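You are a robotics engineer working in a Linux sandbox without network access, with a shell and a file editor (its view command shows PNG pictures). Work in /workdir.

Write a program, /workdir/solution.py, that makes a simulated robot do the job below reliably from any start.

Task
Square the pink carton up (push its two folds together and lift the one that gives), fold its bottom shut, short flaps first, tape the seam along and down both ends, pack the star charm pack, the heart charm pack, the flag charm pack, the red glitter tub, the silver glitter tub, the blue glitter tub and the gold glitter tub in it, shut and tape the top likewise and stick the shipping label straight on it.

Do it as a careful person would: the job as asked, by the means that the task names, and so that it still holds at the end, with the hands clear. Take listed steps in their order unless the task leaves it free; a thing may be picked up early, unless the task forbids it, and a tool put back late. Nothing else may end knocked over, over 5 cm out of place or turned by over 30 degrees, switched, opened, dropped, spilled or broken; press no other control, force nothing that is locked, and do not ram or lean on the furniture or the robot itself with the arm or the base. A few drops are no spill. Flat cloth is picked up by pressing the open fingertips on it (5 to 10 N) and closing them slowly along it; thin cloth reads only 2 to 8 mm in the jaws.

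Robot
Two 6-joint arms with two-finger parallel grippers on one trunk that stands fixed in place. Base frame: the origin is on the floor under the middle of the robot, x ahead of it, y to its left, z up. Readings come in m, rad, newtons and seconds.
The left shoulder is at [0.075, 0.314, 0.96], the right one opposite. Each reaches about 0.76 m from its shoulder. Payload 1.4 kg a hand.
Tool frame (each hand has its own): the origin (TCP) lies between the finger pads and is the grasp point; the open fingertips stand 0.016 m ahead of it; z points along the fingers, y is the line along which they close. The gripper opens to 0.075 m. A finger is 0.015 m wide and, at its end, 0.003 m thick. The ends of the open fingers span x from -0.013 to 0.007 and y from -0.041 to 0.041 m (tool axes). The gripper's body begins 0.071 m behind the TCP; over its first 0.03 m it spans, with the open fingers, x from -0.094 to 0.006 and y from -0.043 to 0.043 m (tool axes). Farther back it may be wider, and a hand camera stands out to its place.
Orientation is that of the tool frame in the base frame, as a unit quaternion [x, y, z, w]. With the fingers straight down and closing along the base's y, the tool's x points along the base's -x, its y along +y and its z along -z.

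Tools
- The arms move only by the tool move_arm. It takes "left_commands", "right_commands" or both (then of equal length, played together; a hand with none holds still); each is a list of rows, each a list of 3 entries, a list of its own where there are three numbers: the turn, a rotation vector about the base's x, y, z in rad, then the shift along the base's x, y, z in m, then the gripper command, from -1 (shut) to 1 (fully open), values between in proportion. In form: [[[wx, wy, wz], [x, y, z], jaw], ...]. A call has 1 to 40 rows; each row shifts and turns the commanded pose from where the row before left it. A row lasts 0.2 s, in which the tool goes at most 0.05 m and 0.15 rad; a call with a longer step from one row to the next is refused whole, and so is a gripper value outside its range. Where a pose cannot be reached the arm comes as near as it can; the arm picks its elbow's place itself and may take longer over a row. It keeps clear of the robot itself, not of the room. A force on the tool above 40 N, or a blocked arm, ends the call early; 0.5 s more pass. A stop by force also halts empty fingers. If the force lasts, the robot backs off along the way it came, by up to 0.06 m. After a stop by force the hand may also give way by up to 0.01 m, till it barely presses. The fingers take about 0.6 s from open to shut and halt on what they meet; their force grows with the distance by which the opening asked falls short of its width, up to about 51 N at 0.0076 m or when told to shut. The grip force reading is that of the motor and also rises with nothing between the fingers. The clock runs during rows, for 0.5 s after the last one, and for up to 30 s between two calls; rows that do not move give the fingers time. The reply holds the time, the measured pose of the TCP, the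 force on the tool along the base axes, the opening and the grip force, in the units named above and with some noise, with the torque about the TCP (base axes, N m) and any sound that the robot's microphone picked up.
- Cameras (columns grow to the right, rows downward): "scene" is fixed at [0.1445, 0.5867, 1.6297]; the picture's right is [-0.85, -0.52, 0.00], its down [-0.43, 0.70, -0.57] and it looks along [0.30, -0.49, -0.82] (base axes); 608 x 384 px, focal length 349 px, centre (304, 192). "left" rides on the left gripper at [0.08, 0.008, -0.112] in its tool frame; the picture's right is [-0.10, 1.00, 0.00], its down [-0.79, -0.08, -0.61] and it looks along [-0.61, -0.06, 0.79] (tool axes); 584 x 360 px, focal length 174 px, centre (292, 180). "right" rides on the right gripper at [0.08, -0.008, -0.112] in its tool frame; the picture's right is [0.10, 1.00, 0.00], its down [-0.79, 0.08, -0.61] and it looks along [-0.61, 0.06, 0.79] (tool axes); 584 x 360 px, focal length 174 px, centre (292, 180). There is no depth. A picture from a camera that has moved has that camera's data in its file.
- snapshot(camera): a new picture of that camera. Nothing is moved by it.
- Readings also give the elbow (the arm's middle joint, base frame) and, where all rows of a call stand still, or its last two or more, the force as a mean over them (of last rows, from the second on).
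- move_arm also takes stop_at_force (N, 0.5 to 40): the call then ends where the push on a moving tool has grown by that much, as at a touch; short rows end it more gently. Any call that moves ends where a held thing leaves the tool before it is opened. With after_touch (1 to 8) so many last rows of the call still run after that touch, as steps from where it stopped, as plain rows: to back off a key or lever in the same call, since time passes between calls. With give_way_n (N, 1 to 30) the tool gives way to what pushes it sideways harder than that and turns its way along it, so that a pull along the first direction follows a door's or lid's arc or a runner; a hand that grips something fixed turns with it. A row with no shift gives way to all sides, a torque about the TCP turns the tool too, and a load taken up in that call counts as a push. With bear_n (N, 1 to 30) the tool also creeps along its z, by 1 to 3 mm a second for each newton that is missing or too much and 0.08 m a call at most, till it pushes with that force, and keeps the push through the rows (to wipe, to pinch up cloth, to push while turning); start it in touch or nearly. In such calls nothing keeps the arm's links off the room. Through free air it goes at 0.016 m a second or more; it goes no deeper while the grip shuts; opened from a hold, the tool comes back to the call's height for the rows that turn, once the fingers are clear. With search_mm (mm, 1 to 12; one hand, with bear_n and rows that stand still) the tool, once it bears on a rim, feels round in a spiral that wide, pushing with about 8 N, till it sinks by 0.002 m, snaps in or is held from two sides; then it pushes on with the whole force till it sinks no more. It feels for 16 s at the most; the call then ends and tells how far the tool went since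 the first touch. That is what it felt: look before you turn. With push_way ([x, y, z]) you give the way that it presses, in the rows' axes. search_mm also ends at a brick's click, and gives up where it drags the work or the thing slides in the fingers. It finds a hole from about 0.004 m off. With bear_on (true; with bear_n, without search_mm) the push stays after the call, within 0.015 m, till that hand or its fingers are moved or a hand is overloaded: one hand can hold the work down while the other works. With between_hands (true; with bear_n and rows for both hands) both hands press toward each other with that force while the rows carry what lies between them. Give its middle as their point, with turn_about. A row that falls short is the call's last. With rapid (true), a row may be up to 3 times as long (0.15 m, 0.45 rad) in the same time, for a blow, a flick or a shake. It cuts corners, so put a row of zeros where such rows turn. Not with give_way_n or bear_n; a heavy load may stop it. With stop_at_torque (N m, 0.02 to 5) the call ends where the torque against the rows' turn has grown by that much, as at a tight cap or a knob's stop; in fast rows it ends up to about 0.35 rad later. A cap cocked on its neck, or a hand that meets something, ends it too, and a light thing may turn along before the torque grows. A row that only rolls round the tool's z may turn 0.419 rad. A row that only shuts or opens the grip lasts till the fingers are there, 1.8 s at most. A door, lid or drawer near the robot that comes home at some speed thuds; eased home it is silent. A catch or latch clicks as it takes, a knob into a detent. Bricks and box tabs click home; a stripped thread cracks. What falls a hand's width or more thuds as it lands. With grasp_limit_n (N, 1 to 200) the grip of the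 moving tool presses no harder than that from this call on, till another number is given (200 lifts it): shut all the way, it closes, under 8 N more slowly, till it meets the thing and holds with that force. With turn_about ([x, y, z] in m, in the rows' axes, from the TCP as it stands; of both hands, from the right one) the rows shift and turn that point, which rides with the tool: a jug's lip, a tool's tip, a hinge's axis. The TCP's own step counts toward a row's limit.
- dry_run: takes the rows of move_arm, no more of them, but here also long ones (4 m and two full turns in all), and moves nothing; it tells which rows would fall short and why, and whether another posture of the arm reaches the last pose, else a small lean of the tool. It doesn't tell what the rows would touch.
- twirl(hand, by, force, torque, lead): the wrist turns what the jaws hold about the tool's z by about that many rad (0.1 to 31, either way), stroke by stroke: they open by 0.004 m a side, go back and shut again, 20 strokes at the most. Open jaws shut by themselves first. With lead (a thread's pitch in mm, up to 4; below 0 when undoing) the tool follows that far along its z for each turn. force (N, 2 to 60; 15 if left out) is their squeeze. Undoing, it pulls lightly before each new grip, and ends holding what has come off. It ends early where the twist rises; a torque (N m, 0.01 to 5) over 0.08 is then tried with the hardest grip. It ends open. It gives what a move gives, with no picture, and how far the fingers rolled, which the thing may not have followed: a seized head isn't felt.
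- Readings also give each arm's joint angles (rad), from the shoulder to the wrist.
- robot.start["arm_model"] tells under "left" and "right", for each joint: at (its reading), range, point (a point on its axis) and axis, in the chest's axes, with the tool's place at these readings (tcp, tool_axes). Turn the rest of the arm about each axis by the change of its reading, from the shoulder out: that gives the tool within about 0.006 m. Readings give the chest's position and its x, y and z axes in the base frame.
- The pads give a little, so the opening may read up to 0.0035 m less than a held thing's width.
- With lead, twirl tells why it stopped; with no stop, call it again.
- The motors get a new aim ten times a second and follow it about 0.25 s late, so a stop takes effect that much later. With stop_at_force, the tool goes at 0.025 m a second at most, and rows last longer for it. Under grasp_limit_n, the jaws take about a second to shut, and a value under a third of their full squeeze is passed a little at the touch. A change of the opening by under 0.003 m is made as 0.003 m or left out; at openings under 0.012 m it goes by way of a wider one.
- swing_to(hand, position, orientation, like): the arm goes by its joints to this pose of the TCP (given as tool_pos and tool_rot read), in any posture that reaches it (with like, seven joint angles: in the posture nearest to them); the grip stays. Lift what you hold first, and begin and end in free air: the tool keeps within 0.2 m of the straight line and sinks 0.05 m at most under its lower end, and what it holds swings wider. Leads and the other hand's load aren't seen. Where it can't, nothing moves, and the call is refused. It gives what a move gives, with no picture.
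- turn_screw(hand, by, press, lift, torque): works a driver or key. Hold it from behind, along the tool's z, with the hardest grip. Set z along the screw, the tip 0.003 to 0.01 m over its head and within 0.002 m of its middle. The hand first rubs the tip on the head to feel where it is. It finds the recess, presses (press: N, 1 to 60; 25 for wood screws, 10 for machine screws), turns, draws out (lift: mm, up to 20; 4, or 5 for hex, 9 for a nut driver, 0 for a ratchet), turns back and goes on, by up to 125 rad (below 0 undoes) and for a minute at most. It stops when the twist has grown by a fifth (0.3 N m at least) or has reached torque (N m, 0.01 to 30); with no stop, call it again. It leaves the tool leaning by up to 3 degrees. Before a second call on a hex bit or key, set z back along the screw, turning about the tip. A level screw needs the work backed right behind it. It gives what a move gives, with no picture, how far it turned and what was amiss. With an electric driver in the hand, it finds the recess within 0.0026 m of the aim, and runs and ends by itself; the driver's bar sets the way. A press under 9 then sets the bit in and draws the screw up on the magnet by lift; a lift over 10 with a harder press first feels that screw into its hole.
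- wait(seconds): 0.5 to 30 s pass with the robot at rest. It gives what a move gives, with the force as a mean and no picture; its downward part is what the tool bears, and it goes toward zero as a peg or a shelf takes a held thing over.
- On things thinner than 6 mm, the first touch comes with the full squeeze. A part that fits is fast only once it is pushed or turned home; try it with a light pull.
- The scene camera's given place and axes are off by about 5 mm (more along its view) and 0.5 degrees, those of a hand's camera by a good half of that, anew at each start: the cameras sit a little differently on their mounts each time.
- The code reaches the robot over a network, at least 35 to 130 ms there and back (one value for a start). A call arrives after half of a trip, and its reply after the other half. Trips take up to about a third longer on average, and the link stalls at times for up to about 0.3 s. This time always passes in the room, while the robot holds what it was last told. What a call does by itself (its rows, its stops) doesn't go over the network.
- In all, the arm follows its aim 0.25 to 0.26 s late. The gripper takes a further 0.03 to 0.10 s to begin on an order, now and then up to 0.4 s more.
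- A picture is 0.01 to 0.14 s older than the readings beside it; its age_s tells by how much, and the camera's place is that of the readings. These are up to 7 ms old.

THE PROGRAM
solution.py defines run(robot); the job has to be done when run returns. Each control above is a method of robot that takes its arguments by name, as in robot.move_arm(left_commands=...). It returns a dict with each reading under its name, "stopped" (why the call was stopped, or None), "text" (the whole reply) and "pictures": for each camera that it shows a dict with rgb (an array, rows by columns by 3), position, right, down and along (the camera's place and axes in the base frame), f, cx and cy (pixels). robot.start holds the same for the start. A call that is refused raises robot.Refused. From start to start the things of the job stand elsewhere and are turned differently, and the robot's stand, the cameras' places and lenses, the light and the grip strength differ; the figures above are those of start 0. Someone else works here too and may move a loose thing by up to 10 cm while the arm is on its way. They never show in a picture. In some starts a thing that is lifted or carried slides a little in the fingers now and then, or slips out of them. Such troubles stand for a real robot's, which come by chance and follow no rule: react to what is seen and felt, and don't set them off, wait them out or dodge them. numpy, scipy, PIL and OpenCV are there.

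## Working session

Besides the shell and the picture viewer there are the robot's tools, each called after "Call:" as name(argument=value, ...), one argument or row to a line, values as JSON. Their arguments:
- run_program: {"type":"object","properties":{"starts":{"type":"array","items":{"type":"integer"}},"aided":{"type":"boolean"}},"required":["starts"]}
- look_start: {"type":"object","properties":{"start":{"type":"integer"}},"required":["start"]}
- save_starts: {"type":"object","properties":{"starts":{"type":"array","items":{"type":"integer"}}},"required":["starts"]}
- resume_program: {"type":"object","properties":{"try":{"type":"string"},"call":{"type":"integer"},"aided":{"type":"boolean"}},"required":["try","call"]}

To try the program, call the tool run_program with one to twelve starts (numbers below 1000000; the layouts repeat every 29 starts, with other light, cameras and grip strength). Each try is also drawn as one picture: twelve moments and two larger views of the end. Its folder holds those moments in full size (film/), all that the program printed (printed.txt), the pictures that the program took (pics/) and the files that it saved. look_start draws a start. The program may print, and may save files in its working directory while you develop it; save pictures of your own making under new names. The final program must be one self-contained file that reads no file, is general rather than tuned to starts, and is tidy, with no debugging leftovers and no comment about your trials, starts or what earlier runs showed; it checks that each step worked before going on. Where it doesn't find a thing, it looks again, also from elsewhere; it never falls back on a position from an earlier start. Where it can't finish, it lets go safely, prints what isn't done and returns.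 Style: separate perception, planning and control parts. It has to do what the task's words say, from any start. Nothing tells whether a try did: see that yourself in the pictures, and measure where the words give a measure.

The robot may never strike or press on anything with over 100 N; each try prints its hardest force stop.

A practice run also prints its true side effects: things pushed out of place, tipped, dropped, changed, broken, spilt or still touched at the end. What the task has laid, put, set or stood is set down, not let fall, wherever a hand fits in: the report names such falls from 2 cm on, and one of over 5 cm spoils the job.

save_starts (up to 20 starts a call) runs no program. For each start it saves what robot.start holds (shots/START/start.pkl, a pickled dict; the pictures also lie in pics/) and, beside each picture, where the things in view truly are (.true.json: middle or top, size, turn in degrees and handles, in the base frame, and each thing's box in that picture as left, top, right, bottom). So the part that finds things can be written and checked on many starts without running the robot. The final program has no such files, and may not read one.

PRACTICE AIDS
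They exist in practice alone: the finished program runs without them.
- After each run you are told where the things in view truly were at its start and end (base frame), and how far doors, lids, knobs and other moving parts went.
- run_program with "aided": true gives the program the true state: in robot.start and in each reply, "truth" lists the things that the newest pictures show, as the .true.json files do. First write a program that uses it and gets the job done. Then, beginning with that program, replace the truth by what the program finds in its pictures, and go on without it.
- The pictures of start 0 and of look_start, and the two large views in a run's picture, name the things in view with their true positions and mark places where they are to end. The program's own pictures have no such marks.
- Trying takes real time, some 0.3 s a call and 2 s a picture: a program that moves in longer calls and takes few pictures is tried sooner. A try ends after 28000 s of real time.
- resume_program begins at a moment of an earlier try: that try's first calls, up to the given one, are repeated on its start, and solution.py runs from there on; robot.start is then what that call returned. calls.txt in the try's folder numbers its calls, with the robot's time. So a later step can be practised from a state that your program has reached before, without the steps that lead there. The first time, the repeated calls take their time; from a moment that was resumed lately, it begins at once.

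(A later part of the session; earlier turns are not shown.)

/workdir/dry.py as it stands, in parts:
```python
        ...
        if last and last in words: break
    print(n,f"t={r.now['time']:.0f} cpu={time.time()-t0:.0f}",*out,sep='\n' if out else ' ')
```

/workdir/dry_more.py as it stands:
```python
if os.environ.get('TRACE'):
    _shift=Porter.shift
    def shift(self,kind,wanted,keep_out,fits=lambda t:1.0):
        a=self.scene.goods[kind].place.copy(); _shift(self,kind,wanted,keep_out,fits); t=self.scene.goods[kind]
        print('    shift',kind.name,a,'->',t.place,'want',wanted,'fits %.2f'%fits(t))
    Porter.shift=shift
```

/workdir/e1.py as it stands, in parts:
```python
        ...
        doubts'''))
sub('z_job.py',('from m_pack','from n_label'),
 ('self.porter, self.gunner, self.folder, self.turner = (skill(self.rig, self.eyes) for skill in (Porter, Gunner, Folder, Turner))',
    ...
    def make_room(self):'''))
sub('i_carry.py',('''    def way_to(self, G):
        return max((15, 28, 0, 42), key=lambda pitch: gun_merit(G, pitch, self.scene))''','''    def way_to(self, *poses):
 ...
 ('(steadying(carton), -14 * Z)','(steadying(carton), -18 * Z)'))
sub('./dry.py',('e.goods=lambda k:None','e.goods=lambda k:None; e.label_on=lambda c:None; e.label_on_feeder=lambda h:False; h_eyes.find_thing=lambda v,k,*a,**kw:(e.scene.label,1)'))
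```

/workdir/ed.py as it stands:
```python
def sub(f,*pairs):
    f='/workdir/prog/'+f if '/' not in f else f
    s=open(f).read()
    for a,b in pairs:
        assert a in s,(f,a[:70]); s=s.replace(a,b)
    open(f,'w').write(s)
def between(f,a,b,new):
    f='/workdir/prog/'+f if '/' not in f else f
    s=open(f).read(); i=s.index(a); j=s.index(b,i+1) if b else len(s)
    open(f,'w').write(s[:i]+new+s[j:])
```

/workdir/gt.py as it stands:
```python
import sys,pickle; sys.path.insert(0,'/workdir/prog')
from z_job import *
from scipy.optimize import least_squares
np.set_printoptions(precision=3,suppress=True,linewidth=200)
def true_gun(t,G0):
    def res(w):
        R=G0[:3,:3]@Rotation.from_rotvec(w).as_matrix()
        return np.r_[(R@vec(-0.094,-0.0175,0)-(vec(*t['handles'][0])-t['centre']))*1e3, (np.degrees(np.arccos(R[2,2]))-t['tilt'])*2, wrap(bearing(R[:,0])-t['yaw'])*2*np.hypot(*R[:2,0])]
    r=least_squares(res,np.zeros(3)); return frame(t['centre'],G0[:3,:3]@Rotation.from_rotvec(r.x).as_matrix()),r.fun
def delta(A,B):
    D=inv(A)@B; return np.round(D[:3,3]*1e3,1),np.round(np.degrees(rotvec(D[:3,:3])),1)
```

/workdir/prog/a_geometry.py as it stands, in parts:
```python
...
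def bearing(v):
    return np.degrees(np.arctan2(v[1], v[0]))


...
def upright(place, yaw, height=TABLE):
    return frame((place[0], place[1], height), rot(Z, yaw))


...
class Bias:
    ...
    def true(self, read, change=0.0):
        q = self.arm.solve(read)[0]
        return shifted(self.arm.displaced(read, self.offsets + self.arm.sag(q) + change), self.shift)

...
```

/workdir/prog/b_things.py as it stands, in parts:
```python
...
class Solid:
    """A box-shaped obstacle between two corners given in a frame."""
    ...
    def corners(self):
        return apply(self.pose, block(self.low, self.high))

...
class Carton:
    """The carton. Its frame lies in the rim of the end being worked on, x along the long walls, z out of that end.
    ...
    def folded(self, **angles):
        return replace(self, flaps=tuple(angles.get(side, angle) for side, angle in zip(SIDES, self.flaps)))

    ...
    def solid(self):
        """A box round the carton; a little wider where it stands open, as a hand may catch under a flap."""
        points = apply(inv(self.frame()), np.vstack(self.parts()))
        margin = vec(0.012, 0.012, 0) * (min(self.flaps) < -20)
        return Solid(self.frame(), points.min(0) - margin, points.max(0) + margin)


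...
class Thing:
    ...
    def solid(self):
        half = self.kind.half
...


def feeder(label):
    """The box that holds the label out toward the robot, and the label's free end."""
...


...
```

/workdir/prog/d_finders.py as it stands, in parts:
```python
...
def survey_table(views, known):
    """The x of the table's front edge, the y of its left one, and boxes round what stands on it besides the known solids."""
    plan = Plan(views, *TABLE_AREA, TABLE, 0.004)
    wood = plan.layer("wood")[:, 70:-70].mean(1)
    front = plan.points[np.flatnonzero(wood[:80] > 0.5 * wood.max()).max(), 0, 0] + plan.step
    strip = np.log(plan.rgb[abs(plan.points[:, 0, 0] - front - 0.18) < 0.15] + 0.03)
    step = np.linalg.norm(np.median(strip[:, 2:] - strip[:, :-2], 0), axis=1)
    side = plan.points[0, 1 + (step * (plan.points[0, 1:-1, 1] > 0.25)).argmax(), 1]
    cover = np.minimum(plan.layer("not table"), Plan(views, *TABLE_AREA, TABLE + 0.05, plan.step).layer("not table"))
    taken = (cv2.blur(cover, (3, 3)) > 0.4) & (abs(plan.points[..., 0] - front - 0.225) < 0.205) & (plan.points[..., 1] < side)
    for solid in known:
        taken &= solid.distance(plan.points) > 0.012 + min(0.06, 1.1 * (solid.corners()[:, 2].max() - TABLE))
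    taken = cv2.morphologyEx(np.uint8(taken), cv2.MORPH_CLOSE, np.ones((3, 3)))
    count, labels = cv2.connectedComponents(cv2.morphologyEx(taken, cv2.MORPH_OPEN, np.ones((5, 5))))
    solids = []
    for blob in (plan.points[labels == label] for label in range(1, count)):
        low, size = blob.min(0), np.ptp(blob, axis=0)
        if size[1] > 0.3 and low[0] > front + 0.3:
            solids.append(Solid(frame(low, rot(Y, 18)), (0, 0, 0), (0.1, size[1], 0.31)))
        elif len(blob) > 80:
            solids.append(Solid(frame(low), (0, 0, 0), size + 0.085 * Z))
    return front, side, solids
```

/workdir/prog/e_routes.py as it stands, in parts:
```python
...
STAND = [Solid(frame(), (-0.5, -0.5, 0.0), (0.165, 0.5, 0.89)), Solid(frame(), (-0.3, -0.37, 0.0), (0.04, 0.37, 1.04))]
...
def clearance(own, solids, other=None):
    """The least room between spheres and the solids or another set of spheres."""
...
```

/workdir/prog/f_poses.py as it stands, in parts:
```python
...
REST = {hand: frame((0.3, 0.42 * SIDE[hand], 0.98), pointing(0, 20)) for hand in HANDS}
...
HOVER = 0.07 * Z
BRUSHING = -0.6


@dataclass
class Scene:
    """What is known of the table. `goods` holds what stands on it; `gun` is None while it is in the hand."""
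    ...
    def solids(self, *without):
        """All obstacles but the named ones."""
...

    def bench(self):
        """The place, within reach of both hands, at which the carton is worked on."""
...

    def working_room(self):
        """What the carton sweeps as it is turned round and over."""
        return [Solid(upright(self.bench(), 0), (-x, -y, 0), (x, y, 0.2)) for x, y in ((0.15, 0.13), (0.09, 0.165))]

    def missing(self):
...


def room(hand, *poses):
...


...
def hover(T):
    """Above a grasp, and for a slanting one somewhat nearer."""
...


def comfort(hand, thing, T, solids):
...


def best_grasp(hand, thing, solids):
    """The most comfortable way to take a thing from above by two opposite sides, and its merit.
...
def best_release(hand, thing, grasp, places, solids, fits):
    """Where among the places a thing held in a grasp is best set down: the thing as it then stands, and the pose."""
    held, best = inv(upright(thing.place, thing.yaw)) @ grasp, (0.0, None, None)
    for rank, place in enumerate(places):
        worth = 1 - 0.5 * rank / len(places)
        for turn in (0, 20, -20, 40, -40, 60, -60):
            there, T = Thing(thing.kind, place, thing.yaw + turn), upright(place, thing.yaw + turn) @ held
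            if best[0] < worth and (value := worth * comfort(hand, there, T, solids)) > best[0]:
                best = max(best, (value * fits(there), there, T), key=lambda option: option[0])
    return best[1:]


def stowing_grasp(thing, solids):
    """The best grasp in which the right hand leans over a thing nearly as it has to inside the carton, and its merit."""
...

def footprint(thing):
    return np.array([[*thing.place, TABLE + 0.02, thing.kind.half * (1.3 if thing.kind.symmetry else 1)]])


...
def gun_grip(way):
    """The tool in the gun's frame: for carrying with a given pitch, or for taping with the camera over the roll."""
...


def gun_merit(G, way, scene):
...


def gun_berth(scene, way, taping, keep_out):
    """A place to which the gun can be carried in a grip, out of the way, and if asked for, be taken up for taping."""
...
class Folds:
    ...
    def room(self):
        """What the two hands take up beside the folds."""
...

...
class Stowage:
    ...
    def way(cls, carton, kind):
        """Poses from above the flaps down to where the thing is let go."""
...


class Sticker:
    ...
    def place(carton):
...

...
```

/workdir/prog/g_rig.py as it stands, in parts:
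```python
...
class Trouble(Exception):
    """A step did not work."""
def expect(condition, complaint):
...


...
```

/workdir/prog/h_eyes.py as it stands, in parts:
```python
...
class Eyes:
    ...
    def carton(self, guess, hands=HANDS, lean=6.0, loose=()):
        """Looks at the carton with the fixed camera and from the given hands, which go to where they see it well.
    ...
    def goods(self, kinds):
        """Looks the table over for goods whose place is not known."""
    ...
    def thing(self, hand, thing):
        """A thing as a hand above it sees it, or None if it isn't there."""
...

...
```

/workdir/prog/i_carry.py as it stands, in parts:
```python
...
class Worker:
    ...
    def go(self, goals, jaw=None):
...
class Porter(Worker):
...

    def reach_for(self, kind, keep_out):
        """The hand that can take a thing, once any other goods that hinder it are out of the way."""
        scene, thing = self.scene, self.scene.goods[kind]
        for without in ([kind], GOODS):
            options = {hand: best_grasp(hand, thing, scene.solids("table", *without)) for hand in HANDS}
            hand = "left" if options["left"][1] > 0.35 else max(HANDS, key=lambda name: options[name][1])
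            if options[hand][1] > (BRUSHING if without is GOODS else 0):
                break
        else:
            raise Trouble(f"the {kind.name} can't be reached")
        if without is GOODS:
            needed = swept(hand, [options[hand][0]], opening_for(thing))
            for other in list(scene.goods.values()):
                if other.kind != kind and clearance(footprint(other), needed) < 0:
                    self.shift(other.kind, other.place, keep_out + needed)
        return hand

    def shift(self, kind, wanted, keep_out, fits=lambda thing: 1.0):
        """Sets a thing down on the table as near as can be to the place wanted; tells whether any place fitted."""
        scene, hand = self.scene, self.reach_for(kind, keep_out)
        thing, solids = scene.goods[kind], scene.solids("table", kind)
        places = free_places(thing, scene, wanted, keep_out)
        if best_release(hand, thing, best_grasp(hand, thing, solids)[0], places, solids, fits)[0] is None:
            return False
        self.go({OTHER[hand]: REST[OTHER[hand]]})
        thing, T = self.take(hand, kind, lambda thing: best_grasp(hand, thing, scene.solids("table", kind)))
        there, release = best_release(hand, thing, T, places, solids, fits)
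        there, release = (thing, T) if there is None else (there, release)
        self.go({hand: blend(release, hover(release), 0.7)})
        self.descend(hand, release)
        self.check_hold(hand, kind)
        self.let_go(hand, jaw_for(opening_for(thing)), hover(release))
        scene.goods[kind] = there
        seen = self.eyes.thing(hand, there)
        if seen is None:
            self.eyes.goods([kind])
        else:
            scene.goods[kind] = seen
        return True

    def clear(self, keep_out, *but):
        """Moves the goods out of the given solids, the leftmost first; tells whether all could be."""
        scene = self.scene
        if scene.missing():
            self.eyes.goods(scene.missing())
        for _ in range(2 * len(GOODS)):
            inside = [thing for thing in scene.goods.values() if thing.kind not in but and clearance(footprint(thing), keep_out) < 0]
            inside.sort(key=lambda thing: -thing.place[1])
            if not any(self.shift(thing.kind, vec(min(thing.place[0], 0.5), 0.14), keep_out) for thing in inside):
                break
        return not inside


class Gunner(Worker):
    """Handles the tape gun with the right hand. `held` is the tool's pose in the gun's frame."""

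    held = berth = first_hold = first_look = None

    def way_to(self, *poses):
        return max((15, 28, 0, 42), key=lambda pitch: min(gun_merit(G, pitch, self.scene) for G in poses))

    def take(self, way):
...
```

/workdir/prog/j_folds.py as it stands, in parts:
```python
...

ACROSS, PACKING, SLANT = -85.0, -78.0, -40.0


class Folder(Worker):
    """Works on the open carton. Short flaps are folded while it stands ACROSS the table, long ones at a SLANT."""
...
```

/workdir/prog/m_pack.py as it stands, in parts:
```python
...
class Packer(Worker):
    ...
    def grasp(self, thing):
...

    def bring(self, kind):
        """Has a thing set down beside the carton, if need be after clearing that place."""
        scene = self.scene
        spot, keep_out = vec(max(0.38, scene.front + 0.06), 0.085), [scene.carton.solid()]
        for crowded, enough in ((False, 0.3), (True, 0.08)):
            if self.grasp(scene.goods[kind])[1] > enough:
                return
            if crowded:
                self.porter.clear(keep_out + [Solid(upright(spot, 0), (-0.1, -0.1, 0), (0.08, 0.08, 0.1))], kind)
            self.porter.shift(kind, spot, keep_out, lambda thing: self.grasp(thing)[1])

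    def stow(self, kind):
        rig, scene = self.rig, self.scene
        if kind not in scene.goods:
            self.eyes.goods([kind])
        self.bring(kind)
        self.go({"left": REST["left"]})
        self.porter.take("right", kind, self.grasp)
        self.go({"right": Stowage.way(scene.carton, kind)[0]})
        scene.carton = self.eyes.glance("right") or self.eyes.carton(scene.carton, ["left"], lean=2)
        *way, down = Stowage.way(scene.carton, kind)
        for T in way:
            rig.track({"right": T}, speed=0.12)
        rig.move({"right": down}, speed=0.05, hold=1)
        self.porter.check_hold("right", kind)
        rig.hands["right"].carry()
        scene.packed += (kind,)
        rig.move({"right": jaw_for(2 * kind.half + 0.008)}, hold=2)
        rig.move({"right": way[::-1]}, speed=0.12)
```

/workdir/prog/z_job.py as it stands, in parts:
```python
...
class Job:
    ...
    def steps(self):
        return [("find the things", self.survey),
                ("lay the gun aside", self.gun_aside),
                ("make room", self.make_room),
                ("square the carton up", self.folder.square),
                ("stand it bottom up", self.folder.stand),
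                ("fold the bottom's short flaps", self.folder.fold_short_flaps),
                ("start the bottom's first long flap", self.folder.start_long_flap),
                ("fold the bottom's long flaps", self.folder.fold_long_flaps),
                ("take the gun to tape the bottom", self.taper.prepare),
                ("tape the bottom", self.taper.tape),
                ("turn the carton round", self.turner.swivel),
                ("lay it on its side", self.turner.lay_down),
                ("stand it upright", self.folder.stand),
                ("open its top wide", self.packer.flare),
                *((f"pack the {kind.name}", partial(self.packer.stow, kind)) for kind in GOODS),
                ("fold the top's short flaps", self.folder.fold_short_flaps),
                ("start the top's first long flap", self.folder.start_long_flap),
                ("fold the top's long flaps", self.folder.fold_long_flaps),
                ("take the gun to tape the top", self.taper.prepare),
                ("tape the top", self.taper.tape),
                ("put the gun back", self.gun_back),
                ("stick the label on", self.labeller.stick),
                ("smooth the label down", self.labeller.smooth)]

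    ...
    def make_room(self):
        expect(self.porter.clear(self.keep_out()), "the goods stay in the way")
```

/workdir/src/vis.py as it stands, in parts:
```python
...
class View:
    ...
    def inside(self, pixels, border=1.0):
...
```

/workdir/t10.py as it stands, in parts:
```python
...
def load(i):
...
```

```bash
cd /workdir; python3 - <<'E'
from ed import *
sub('f_poses.py',('(0, 20, -20, 40, -40, 60, -60)','(0, 15, -15, 30, -30, 45, -45, 60, -60)'),
('''    def working_room(self):''','''    def handover(self):
        """The place beside the carton at which the left hand sets goods down for the right one."""
        return vec(max(0.38, self.front + 0.06), 0.085)

    def working_room(self):'''))
sub('i_carry.py',('''"""The hand that can take a thing, once any other goods that hinder it are out of the way."""''','''"""The hand that can take a thing, once any other goods that hinder it are out of the way; else None."""'''),
('''            raise Trouble(f"the {kind.name} can't be reached")
        if without is GOODS:''','''            return None
        if without is GOODS:'''),
('''                    self.shift(other.kind, other.place, keep_out + needed)
        return hand
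''','''                    self.shift(other.kind, other.place, keep_out + needed, nested=True)
        return hand if best_grasp(hand, thing, scene.solids("table", kind))[1] > BRUSHING else None
'''),
('def reach_for(self, kind, keep_out):','def reach_for(self, kind, keep_out, nested):'),
('for without in ([kind], GOODS):','for without in ([kind], GOODS)[:2 - nested]:'),
('def shift(self, kind, wanted, keep_out, fits=lambda thing: 1.0):','def shift(self, kind, wanted, keep_out, fits=lambda thing: 1.0, nested=False):'),
('self.reach_for(kind, keep_out)\n','self.reach_for(kind, keep_out, nested)\n'),
('if best_release(hand, thing, best_grasp','if hand is None or best_release(hand, thing, best_grasp'),
('vec(min(thing.place[0], 0.5), 0.14), keep_out)','scene.handover() + [0.13, 0.05], keep_out)'))
between('m_pack.py','    def bring(self, kind):','        self.go({"left": REST["left"]})','''    def bring(self, kind, first):
        """Has a thing set down where the right hand can take it; for the first in turn that place is cleared."""
        scene = self.scene
        spot, keep_out = scene.handover(), [scene.carton.solid()]
        for crowded, enough in ((False, 0.3), (True, 0.08))[:1 + first]:
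            if self.grasp(scene.goods[kind])[1] < enough:
                if crowded:
                    self.porter.clear(keep_out + [Solid(upright(spot, 0), (-0.1, -0.08, 0), (0.065, 0.07, 0.1))], kind)
                self.porter.shift(kind, spot, keep_out, lambda thing: self.grasp(thing)[1])
        return self.grasp(scene.goods[kind])[1] > 0.08

    def pack(self, count):
        """Packs the goods in their order till so many are in; one that can't be got at yet waits for the next."""
        scene = self.scene
        if scene.missing():
            self.find_lost()
        while len(scene.packed) < count:
            waiting = [kind for kind in GOODS if kind in scene.goods]
            kind = next((kind for kind in waiting if self.bring(kind, kind == waiting[0])), None)
            self.stow(kind or max(waiting, key=lambda kind: self.grasp(scene.goods[kind])[1]))

    def find_lost(self):
        """Looks for goods that have slipped out, in the carton and then on the table."""
        scene = self.scene
        scene.packed += tuple(self.eyes.inside(scene.missing()))
        if scene.missing():
            self.eyes.goods(scene.missing())

    def stow(self, kind):
        rig, scene = self.rig, self.scene
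''')
sub('z_job.py',('''*((f"pack the {kind.name}", partial(self.packer.stow, kind)) for kind in GOODS),''','''*((f"pack {count} of the goods", partial(self.packer.pack, count)) for count in range(1, len(GOODS) + 1)),'''))
sub('./dry_more.py',('fits=lambda t:1.0):','fits=lambda t:1.0,nested=False):'),('_shift(self,kind,wanted,keep_out,fits);','r=_shift(self,kind,wanted,keep_out,fits,nested);'),("'fits %.2f'%fits(t))","'fits %.2f'%fits(t)); return r"))
sub('./dry.py',("print(n,f\"t={r.now['time']:.0f}","print(n,''.join(k.name[0] for k in job.eyes.scene.packed),f\"t={r.now['time']:.0f}"))
E
(OMP_NUM_THREADS=1 python3 dry.py -f "pack 1" -l "pack 7" 0 1 4 6 7 8 > /tmp/d1.txt 2>&1 & OMP_NUM_THREADS=1 python3 dry.py -f "pack 1" -l "pack 7" 10 14 19 20 24 28 > /tmp/d2.txt 2>&1; wait); cat /tmp/d1.txt /tmp/d2.txt | grep -v "pack .*: things -0.0[0-9]*@descend:[0-9]*$" | cut -c1-220
```

```text
0 shfrsbg t=704 cpu=26
1 shfrsbg t=748 cpu=28
4
shfrsbg
t=660 cpu=35
   pack 5 of the goods: carton 0.006@take:47/r14
6 shfrsbg t=662 cpu=27
7
shfrsbg
t=807 cpu=34
   pack 1 of the goods: clutter -0.003@descend:25/l15
   pack 4 of the goods: clutter -0.001@grip:28/l15
   pack 6 of the goods: clutter -0.003@grip:28/l15
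8
shfrsbg
t=714 cpu=70
   pack 4 of the goods: clutter -0.007@descend:24/l10
   pack 5 of the goods: clutter 0.001@descend:23/l7
10 shfrsbg t=709 cpu=32
14
hfrsbg
t=680 cpu=25
   pack 5 of the goods: clutter -0.009@descend:24/l10
   TROUBLE pack 7 of the goods: the star charm pack can't be reached ['pack:53', 'stow:65', 'take:46']
19 shfrsbg t=788 cpu=34
20 shfrsbg t=720 cpu=30
24

t=182 cpu=6
   TROUBLE take the gun to tape the bottom: the right hand can't reach where it has to go ['prepare:39', 'take_for_taping:162', 'carry_to:197']
28
shfrsbg
t=765 cpu=31
   pack 3 of the goods: clutter -0.000@descend:23/l10
```

```bash
cd /workdir; cat > t34.py <<'E'
from gt import *
import json,glob
W=pickle.load(open('worlds.pkl','rb'))
for n in range(29):
    T={}
    for f in sorted(glob.glob(f'shots/{n}/pics/*.true.json')):
        d=json.load(open(f))
        for t in (d if isinstance(d,list) else d.get('things',d)): T[t['name']+(str(t['centre'][:2]) if 'twine' in t['name'] else '')]=t
    print(n,[(k[:13],t['centre'][:2],round(t['yaw'])) for k,t in T.items() if not any(w in k for w in('pink','charm','glitter'))],sum('charm' in k or 'glitter' in k for k in T), n in W and (round(W[n][3],3),round(W[n][4],3)))
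    if n==10: print([(k,t['size']) for k,t in T.items() if not any(w in k for w in('pink','charm','glitter'))])
c,G,goods,front,side,S,label=W[14]
for s in S: print(s.corners().min(0),s.corners().max(0))
print(goods[0].place,goods[0].yaw,best_grasp('left',goods[0],STAND+S+feeder(label)))
E
python3 t34.py | cut -c1-250
```

```text
0 [('shipping labe', [0.621, 0.141], -70), ('ball of twine', [0.45, 0.4], 40)] 7 (np.float64(0.286), np.float64(0.49))
1 [('shipping labe', [0.673, 0.02], -90), ('ball of twine', [0.5, 0.25], 40)] 7 (np.float64(0.334), np.float64(0.342))
2 [('shipping labe', [0.573, 0.07], -90), ('ball of twine', [0.4, 0.3], 40)] 7 False
3 [('shipping labe', [0.554, 0.112], -88)] 7 False
4 [('shipping labe', [0.589, 0.011], -97), ('ball of twine', [0.4, 0.25], 40)] 7 (np.float64(0.234), np.float64(0.342))
5 [('shipping labe', [0.683, 0.137], -102)] 7 False
6 [('shipping labe', [0.573, 0.07], -90)] 7 (np.float64(0.238), np.float64(0.39))
7 [('shipping labe', [0.571, 0.065], -90), ('ball of twine', [0.4, 0.25], 40)] 7 (np.float64(0.214), np.float64(0.342))
8 [('shipping labe', [0.744, 0.068], -92)] 7 (np.float64(0.374), np.float64(0.338))
9 [('shipping labe', [0.647, 0.134], -93), ('ball of twine', [0.45, 0.35], 40)] 7 False
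10 [('shipping labe', [0.673, 0.12], -90), ('ball of twine', [0.5, 0.35], 40)] 7 (np.float64(0.334), np.float64(0.438))
[('shipping label', [0.06, 0.09, 0.0]), ('ball of twine[0.5, 0.35]', [0.073, 0.073, 0.07])]
11 [('shipping labe', [0.627, 0.01], -66), ('ball of twine', [0.45, 0.3], 40)] 7 False
12 [('shipping labe', [0.623, 0.07], -90), ('ball of twine', [0.45, 0.3], 40)] 7 False
13 [('shipping labe', [0.732, 0.116], -70), ('ball of twine', [0.55, 0.35], 40)] 7 False
14 [('shipping labe', [0.695, 0.023], -92)] 7 (np.float64(0.334), np.float64(0.286))
15 [('shipping labe', [0.691, 0.058], -104), ('ball of twine', [0.5, 0.25], 40)] 7 False
16 [('shipping labe', [0.684, 0.074], -95), ('ball of twine', [0.5, 0.3], 40)] 7 False
17 [('shipping labe', [0.635, 0.082], -95), ('ball of twine', [0.45, 0.35], 40)] 7 False
18 [('shipping labe', [0.642, 0.135], -107)] 7 False
19 [('shipping labe', [0.685, 0.062], -101), ('ball of twine', [0.5, 0.25], 40)] 7 (np.float64(0.334), np.float64(0.338))
20 [('shipping labe', [0.689, -0.021], -96), ('ball of twine', [0.5, 0.25], 40)] 7 (np.float64(0.334), np.float64(0.338))
21 [('shipping labe', [0.721, 0.043], -101), ('ball of twine', [0.55, 0.3], 40)] 7 False
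22 [('shipping labe', [0.667, 0.192], -96), ('ball of twine', [0.5, 0.35], 40)] 7 False
23 [('shipping labe', [0.681, -0.002], -94), ('ball of twine', [0.5, 0.25], 40)] 7 False
24 [('shipping labe', [0.723, 0.02], -90), ('ball of twine', [0.55, 0.25], 40)] 7 (np.float64(0.374), np.float64(0.338))
25 [('shipping labe', [0.614, -0.031], -88), ('ball of twine', [0.4, 0.25], 40)] 7 False
26 [('shipping labe', [0.64, 0.049], -95), ('ball of twine', [0.45, 0.25], 40)] 7 False
27 [('shipping labe', [0.745, 0.026], -80), ('ball of twine', [0.55, 0.3], 40)] 7 False
28 [('shipping labe', [0.634, 0.146], -87)] 7 (np.float64(0.286), np.float64(0.386))
[0.466 0.162 0.74 ] [0.542 0.234 0.825]
[ 0.678 -0.598  0.709] [ 0.869 -0.19   1.035]
[0.678 0.146 0.74 ] [0.762 0.206 0.825]
[0.614 0.131] 144.0 (array([[-0.478, -0.669,  0.569,  0.607],
       [-0.43 ,  0.743,  0.513,  0.125],
       [-0.766,  0.   , -0.643,  0.762],
       [ 0.   ,  0.   ,  0.   ,  1.   ]]), 0.5)
```

```bash
cd /workdir; python3 - <<'E'
from ed import *
between('m_pack.py','    def bring(self, kind, first):','    def pack(self','''    def bring(self, kind, first):
        """Has a thing set down where the right hand can take it; for the first in turn that place is cleared if need be."""
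        def handy(thing):
            return self.grasp(thing)[1]

        scene = self.scene
        spot, keep_out = scene.handover(), [scene.carton.solid()]
        if handy(scene.goods[kind]) < 0.3:
            self.porter.shift(kind, spot, keep_out, handy)
        if first and handy(scene.goods[kind]) < 0.08:
            self.porter.clear(keep_out + [Solid(upright(spot, 0), (-0.1, -0.08, 0), (0.065, 0.07, 0.1))], kind)
            if not self.porter.shift(kind, spot, keep_out, handy) and self.porter.shift(kind, spot, keep_out):
                self.porter.shift(kind, spot, keep_out, handy)
        return handy(scene.goods[kind]) > 0.08

''')
E
cat > t35.py <<'E'
from gt import *
W=pickle.load(open('worlds.pkl','rb'))
for n in (24,8):
  c,G,goods,front,side,S,label=W[n]; sc=Scene(c,{},G,label,front,S+feeder(label),side)
  for s in S: print(s.corners().min(0),s.corners().max(0))
  print(G[:3,3],bearing(G[:,0]),[(p,round(gun_merit(G,p,sc),2),round(room('right',G@gun_grip(p),hover(G@gun_grip(p))),2)) for p in (0,15,28,42,50)])
  sc.carton=Carton(sc.bench(),SLANT)
  for p in (28,42):
    B=gun_berth(sc,p,True,sc.working_room())
    print(p,B if B is None else (B[:3,3],bearing(B[:,0]),[(q,round(gun_merit(B,q,sc),2)) for q in (15,28,42,'taping')]))
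E
python3 t35.py; python3 dry.py -f "pack 1" -l "pack 7" 14 | grep -v "pack .*: things -0.0[0-9]*@descend:[0-9]*$"
```

```text
[ 0.518 -0.838  0.74 ] [ 0.57  -0.806  0.825]
[0.514 0.214 0.74 ] [0.594 0.29  0.825]
[0.73  0.186 0.74 ] [0.802 0.266 0.825]
[ 0.75  -0.518  0.709] [ 0.941 -0.122  1.035]
[ 0.666 -0.644  0.769] -3.428227378997089 [(0, np.float64(-16.64), np.float64(-1.61)), (15, np.float64(-14.34), np.float64(-1.03)), (28, np.float64(-12.49), np.float64(-0.57)), (42, np.float64(-10.86), np.float64(-0.16)), (50, 1, np.float64(0.4))]
28 (array([ 0.539, -0.555,  0.769]), np.float64(35.0), [(15, np.float64(-10.74)), (28, 1), (42, 1), ('taping', 1)])
42 (array([ 0.539, -0.575,  0.769]), np.float64(35.0), [(15, np.float64(-11.11)), (28, np.float64(-10.6)), (42, 1), ('taping', 1)])
[ 0.502 -0.858  0.74 ] [ 0.57  -0.806  0.825]
[0.514 0.214 0.74 ] [0.598 0.286 0.825]
[0.722 0.19  0.74 ] [0.802 0.262 0.825]
[ 0.746 -0.542  0.709] [ 0.937 -0.126  1.035]
[ 0.608 -0.646  0.769] 2.0404982452045517 [(0, np.float64(-14.87), np.float64(-1.17)), (15, np.float64(-12.92), np.float64(-0.68)), (28, np.float64(-11.38), np.float64(-0.29)), (42, 1, np.float64(0.48)), (50, 1, np.float64(0.73))]
28 (array([ 0.519, -0.575,  0.769]), np.float64(35.0), [(15, np.float64(-10.64)), (28, 1), (42, 1), ('taping', 1)])
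42 (array([ 0.523, -0.598,  0.769]), np.float64(29.999999999999996), [(15, np.float64(-10.97)), (28, np.float64(0.68)), (42, 1), ('taping', 1)])
14
hfrsbg
t=680 cpu=29
   pack 5 of the goods: clutter -0.009@descend:24/l10
   TROUBLE pack 7 of the goods: the star charm pack can't be reached ['pack:57', 'stow:69', 'take:46']
```

```bash
cd /workdir; sed -i 's/max((15, 28, 0, 42), key/max((15, 28, 0, 42, 51), key/' prog/i_carry.py; cat >> dry_more.py <<'E'
    _rel=best_release
    def rel(hand,thing,grasp,places,solids,fits):
        r=_rel(hand,thing,grasp,places,solids,fits)
        if r[0] is None:
            held=inv(upright(thing.place,thing.yaw))@grasp
            print('     none',thing.kind.name,hand,len(places),'yaw',bearing(grasp[:,2]),'pitch',np.degrees(np.arccos(-grasp[2,2])),[round(comfort(hand,thing,upright(p,thing.yaw)@held,solids),1) for p in places[::8]])
        return r
    import i_carry; i_carry.best_release=rel
E
TRACE=1 python3 dry.py -f "pack 1" -l "pack 7" 14 | cut -c1-200 | sed 's/np.float64//g' | head -30 &  python3 dry.py 24 | grep -v "arms\|things"; wait
```

```text
    shift gold glitter tub [ 0.497 -0.023] -> [0.409 0.17 ] want [0.524 0.135] fits 1.00
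    shift red glitter tub [ 0.423 -0.049] -> [0.484 0.125] want [0.524 0.135] fits 1.00
    shift silver glitter tub [ 0.614 -0.095] -> [0.604 0.215] want [0.524 0.135] fits 1.00
    shift star charm pack [0.614 0.131] -> [0.614 0.131] want [0.394 0.085] fits -11.27
    shift gold glitter tub [0.409 0.17 ] -> [0.409 0.185] want [0.524 0.135] fits 1.00
     none heart charm pack left 12 yaw 30.999999999999993 pitch 11.999999999999988 [(-17.2), (-16.0)]
    shift heart charm pack [0.412 0.081] -> [0.412 0.081] want [0.524 0.135] fits 1.00
    shift star charm pack [0.614 0.131] -> [0.614 0.131] want [0.394 0.085] fits -11.27
    shift star charm pack [0.614 0.131] -> [0.614 0.131] want [0.394 0.085] fits 1.00
    shift heart charm pack [0.412 0.081] -> [0.394 0.08 ] want [0.394 0.085] fits 1.00
    shift star charm pack [0.614 0.131] -> [0.614 0.131] want [0.394 0.085] fits -11.27
    shift star charm pack [0.614 0.131] -> [0.614 0.131] want [0.394 0.085] fits -11.27
    shift star charm pack [0.614 0.131] -> [0.614 0.131] want [0.394 0.085] fits 1.00
    shift flag charm pack [0.522 0.068] -> [0.394 0.08 ] want [0.394 0.085] fits 0.95
    shift star charm pack [0.614 0.131] -> [0.614 0.131] want [0.394 0.085] fits -11.27
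    shift star charm pack [0.614 0.131] -> [0.614 0.131] want [0.394 0.085] fits -11.27
    shift star charm pack [0.614 0.131] -> [0.614 0.131] want [0.394 0.085] fits 1.00
    shift red glitter tub [0.484 0.125] -> [0.394 0.08 ] want [0.394 0.085] fits 1.00
    shift star charm pack [0.614 0.131] -> [0.614 0.131] want [0.394 0.085] fits -11.27
    shift star charm pack [0.614 0.131] -> [0.614 0.131] want [0.394 0.085] fits -11.27
    shift star charm pack [0.614 0.131] -> [0.614 0.131] want [0.394 0.085] fits 1.00
    shift silver glitter tub [0.604 0.215] -> [0.394 0.08 ] want [0.394 0.085] fits 1.00
    shift star charm pack [0.614 0.131] -> [0.614 0.131] want [0.394 0.085] fits -11.27
    shift star charm pack [0.614 0.131] -> [0.614 0.131] want [0.394 0.085] fits -11.27
    shift star charm pack [0.614 0.131] -> [0.614 0.131] want [0.394 0.085] fits 1.00
    shift blue glitter tub [0.614 0.002] -> [0.394 0.08 ] want [0.394 0.085] fits 1.00
    shift star charm pack [0.614 0.131] -> [0.614 0.131] want [0.394 0.085] fits -11.27
    shift star charm pack [0.614 0.131] -> [0.614 0.131] want [0.394 0.085] fits -11.27
    shift star charm pack [0.614 0.131] -> [0.614 0.131] want [0.394 0.085] fits 1.00
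    shift gold glitter tub [0.409 0.185] -> [0.394 0.08 ] want [0.394 0.085] fits 1.00
24
shrsbg
t=685 cpu=44
   pack 2 of the goods: clutter -0.011@descend:24/l7
   TROUBLE pack 7 of the goods: the flag charm pack can't be reached ['pack:57', 'stow:69', 'take:46']
```

```bash
cd /workdir; python3 - <<'E'
from ed import *
sub('j_folds.py',('ACROSS, PACKING, SLANT = -85.0, -78.0, -40.0\n\n\n','\n'))
sub('f_poses.py',('BRUSHING = -0.6\n','BRUSHING = -0.6\nACROSS, PACKING, SLANT = -85.0, -78.0, -40.0\n'),
('''def footprint(thing):''','''def access(thing, scene):
    """The merit with which a thing can be taken once the carton stands open for packing."""
    solids = STAND + scene.clutter + [Carton(scene.bench(), PACKING, floored=True).folded(near=-27, far=-27).solid()]
    value = best_grasp("left", thing, solids)[1]
    return value if value > 0.3 else max(value, stowing_grasp(thing, solids)[1])


def footprint(thing):'''))
between('i_carry.py','    def clear(self, keep_out, *but):','class Gunner','''    def clear(self, keep_out, *but):
        """Moves the goods out of the given solids, and those that would be hard to get at; tells whether the solids are clear."""
        scene = self.scene
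        if scene.missing():
            self.eyes.goods(scene.missing())
        handy = partial(access, scene=scene)
        for _ in range(2 * len(GOODS)):
            things = sorted((thing for thing in scene.goods.values() if thing.kind not in but), key=lambda thing: -thing.place[1])
            inside = [thing for thing in things if clearance(footprint(thing), keep_out) < 0]
            awkward = [] if but else [thing for thing in things if handy(thing) < 0.1]
            if not any(self.shift(thing.kind, scene.handover() + [0.13, 0.05], keep_out, handy) for thing in inside + awkward):
                break
        return not inside


''')
sub('d_finders.py',('size + 0.085 * Z','size + (0.075 if low[1] > 0 else 0.1) * Z'))
sub('./dry_more.py',("; return r\n    Porter","; return r\n    Porter"))
E
grep -n "^from\|^$" prog/j_folds.py | head -5; python3 t26.py >/dev/null; (OMP_NUM_THREADS=1 python3 dry.py -f "make room" -l "pack 7" 0 1 4 6 7 8 > /tmp/d1.txt 2>&1 & OMP_NUM_THREADS=1 python3 dry.py -f "make room" -l "pack 7" 10 14 19 20 24 28 > /tmp/d2.txt 2>&1; wait); cat /tmp/d1.txt /tmp/d2.txt | grep -v ": things -0.0[0-9]*@descend:[0-9]*$" | grep -v "flaps: arms\|bottom: arms" | cut -c1-220 | tr '\n' '~' | sed 's/~\([a-z]*\)~t=/ \1 t=/g' | tr '~' '\n'
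```

```text
1:from i_carry import *
2:
6:
7:
10:
0 shfrsbg t=704 cpu=26
   square the carton up: clutter 0.001@square:22/l1
1 shfrsbg t=757 cpu=32
4 shfrsbg t=666 cpu=36
   make room: clutter 0.004@descend:25/l11
   square the carton up: clutter -0.022@square:22/l1
   tape the bottom: clutter -0.003@put:183/r17, arms 0.006@put:183
   lay it on its side: clutter 0.003@close:18/l7
   pack 5 of the goods: carton 0.006@take:47/r14
6 shfrsbg t=662 cpu=27
   square the carton up: things -0.005@square:34
   lay it on its side: clutter 0.003@close:18/l7
7 shfrsbg t=680 cpu=31
   square the carton up: clutter -0.022@square:37/l7
   stand it bottom up: clutter -0.083@stand:46/r16, room r 0.089@stand:46
   lay it on its side: clutter 0.003@close:18/l7
   pack 1 of the goods: clutter -0.004@shift:97/l7
8 shfrsbg t=780 cpu=65
   pack 4 of the goods: clutter -0.003@descend:24/l10
10 shfrsbg t=709 cpu=34
14 hsfrsbg t=777 cpu=31
   make room: clutter -0.005@descend:25/l7
19 shfrsbg t=788 cpu=36
20 shfrsbg t=731 cpu=32
24 shrsbg t=696 cpu=49
   make room: clutter -0.011@descend:24/l7
   pack 3 of the goods: clutter 0.003@descend:25/l15
   TROUBLE pack 7 of the goods: the flag charm pack can't be reached ['pack:57', 'stow:69', 'take:46']
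28 shfrsbg t=770 cpu=32
   pack 3 of the goods: clutter -0.000@descend:23/l10
```

```bash
cd /workdir; TRACE=1 python3 dry.py -f "make room" -l "pack 3" 24 | cut -c1-200 | sed 's/np.float64//g' | head -14; cat > t36.py <<'E'
from gt import *
import json,glob
W=pickle.load(open('worlds.pkl','rb'))
c,G,goods,front,side,S,label=W[24]; sc=Scene(c,{},G,label,front,S+feeder(label),side)
t=goods[2]; print(t.place,t.yaw,label.place)
for h in HANDS:
    for name,solids in (('none',STAND),('clutter',STAND+sc.clutter),('flat',STAND+sc.clutter+[c.solid()])):
        T,v=best_grasp(h,t,solids); print(h,name,round(v,2),T[:3,3],bearing(T[:,2]),np.degrees(np.arccos(-T[2,2])))
far=[]
for n in range(29):
    d=json.load(open(f'shots/{n}/pics/000_scene.true.json')); d=d if isinstance(d,list) else d.get('things',d)
    far+=[(t['centre'][0],t['centre'][1],n,t['name'][:6],round(t['yaw'])%90) for t in d if ('charm' in t['name'] or 'glitter' in t['name']) and np.hypot(t['centre'][0]-.075,t['centre'][1]-.314)>0.68]
print(sorted(far)[::-1])
E
python3 t36.py
```

```text
    shift silver glitter tub [0.51  0.004] -> [0.524 0.155] want [0.564 0.135] fits 1.00
    shift star charm pack [ 0.467 -0.068] -> [0.449 0.2  ] want [0.564 0.135] fits 1.00
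    shift silver glitter tub [0.524 0.155] -> [0.524 0.14 ] want [0.524 0.155] fits 1.00
    shift heart charm pack [0.664 0.197] -> [0.629 0.155] want [0.564 0.135] fits 0.95
     none flag charm pack right 32 yaw 13.0 pitch 44.0 [(-16.1), (-16.1), (-13.0), (-13.2)]
    shift flag charm pack [ 0.689 -0.104] -> [ 0.689 -0.104] want [0.564 0.135] fits -11.14
    shift star charm pack [0.449 0.2  ] -> [0.434 0.155] want [0.434 0.085] fits 0.17
    shift heart charm pack [0.629 0.155] -> [0.434 0.05 ] want [0.434 0.085] fits 0.61
    shift flag charm pack [ 0.689 -0.104] -> [ 0.689 -0.104] want [0.434 0.085] fits -11.14
    shift red glitter tub [0.474 0.106] -> [0.464 0.2  ] want [0.564 0.135] fits 1.00
    shift flag charm pack [ 0.689 -0.104] -> [ 0.689 -0.104] want [0.434 0.085] fits -11.14
    shift flag charm pack [ 0.689 -0.104] -> [ 0.689 -0.104] want [0.434 0.085] fits 1.00
    shift red glitter tub [0.464 0.2  ] -> [0.434 0.08 ] want [0.434 0.085] fits 1.00
24
[ 0.689 -0.104] -167.0 [0.715 0.02 ]
left none -12.97 [ 0.685 -0.096  0.762] -65.0 50.00000000000001
left clutter -12.97 [ 0.685 -0.096  0.762] -65.0 50.00000000000001
left flat -12.97 [ 0.685 -0.096  0.762] -65.0 50.00000000000001
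right none 0.9 [ 0.689 -0.104  0.762] 13.0 44.0
right clutter 0.9 [ 0.689 -0.104  0.762] 13.0 44.0
right flat 0.9 [ 0.689 -0.104  0.762] 13.0 44.0
[(0.719, 0.087, 20, 'heart ', 1), (0.689, -0.104, 24, 'flag c', 13), (0.648, -0.092, 8, 'blue g', 79)]
```

```bash
cd /workdir; python3 - <<'E'
from ed import *
between('i_carry.py','    def clear(self, keep_out, *but):','class Gunner','''    def put_by(self, kind, keep_out):
        """Sets a thing down behind the handover, where it is easily got at later."""
        return self.shift(kind, self.scene.handover() + [0.13, 0.05], keep_out, partial(access, scene=self.scene))

    def clear(self, keep_out, *but):
        """Moves the goods out of the given solids, the leftmost first; tells whether all could be."""
        for _ in range(2 * len(GOODS)):
            inside = [thing for thing in self.scene.goods.values() if thing.kind not in but and clearance(footprint(thing), keep_out) < 0]
            if not any(self.put_by(thing.kind, keep_out) for thing in sorted(inside, key=lambda thing: -thing.place[1])):
                break
        return not inside

    def hand_over(self, kind, keep_out, fits):
        """Clears the handover and sets a thing down there, in two goes if one grasp won't do."""
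        spot = self.scene.handover()
        self.clear(keep_out + [Solid(upright(spot, 0), (-0.1, -0.08, 0), (0.065, 0.07, 0.1))], kind)
        if not self.shift(kind, spot, keep_out, fits) and self.shift(kind, spot, keep_out):
            self.shift(kind, spot, keep_out, fits)

    def make_room(self, keep_out):
        """Moves the goods out of the way, and also those that the standing carton would cut off."""
        scene = self.scene
        if scene.missing():
            self.eyes.goods(scene.missing())
        expect(self.clear(keep_out), "the goods stay in the way")
        for kind in GOODS:
            if access(scene.goods[kind], scene) < 0.1 and not self.put_by(kind, keep_out):
                self.hand_over(kind, keep_out, partial(access, scene=scene))


''')
between('m_pack.py','        scene = self.scene\n        spot, keep_out','        return handy(scene','''        scene = self.scene
        if handy(scene.goods[kind]) < 0.3:
            self.porter.shift(kind, scene.handover(), [scene.carton.solid()], handy)
        if first and handy(scene.goods[kind]) < 0.08:
            self.porter.hand_over(kind, [scene.carton.solid()], handy)
''')
sub('z_job.py',('expect(self.porter.clear(self.keep_out()), "the goods stay in the way")','self.porter.make_room(self.keep_out())'))
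E
(TRACE=1 OMP_NUM_THREADS=1 python3 dry.py -f "make room" -l "pack 7" 24 > /tmp/d1.txt 2>&1 & OMP_NUM_THREADS=1 python3 dry.py -f "make room" -l "pack 7" 14 20 > /tmp/d2.txt 2>&1; wait); cat /tmp/d1.txt /tmp/d2.txt | grep -v ": things -0.0[0-9]*@descend:[0-9]*$" | grep -v "flaps: arms\|bottom: arms" | cut -c1-150 | sed 's/np.float64//g'
```

```text
    shift silver glitter tub [0.51  0.004] -> [0.524 0.155] want [0.564 0.135] fits 1.00
    shift star charm pack [ 0.467 -0.068] -> [0.449 0.2  ] want [0.564 0.135] fits 1.00
    shift silver glitter tub [0.524 0.155] -> [0.524 0.14 ] want [0.524 0.155] fits 1.00
    shift heart charm pack [0.664 0.197] -> [0.629 0.155] want [0.564 0.135] fits 0.95
     none flag charm pack right 32 yaw 13.0 pitch 44.0 [(-16.1), (-16.1), (-13.0), (-13.2)]
    shift flag charm pack [ 0.689 -0.104] -> [ 0.689 -0.104] want [0.564 0.135] fits -11.14
    shift red glitter tub [0.474 0.106] -> [0.449 0.29 ] want [0.564 0.135] fits 1.00
    shift flag charm pack [ 0.689 -0.104] -> [0.434 0.08 ] want [0.434 0.085] fits 1.00
    shift star charm pack [0.449 0.2  ] -> [0.434 0.155] want [0.434 0.085] fits 0.17
     none heart charm pack left 80 yaw 0.0 pitch 36.0 [1, (0.9), (0.5), 1, (-2.4), (-2.4), (-14.8), 
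    shift heart charm pack [0.629 0.155] -> [0.629 0.155] want [0.434 0.085] fits -13.16
    shift flag charm pack [0.434 0.08 ] -> [0.449 0.2  ] want [0.564 0.135] fits 1.00
    shift heart charm pack [0.629 0.155] -> [0.434 0.065] want [0.434 0.085] fits 1.00
    shift flag charm pack [0.449 0.2  ] -> [0.434 0.095] want [0.434 0.085] fits 0.33
    shift red glitter tub [0.449 0.29 ] -> [0.434 0.08 ] want [0.434 0.085] fits 1.00
    shift silver glitter tub [0.524 0.14 ] -> [0.434 0.095] want [0.434 0.085] fits 0.95
    shift blue glitter tub [0.566 0.092] -> [0.434 0.08 ] want [0.434 0.085] fits 0.92
    shift gold glitter tub [0.618 0.008] -> [0.434 0.095] want [0.434 0.085] fits 0.60
24
shfrsbg
t=776 cpu=48
   make room: clutter -0.011@descend:24/l7
14
hsfrsbg
t=777 cpu=30
   make room: clutter -0.005@descend:25/l7
20
shfrsbg
t=731 cpu=31
```

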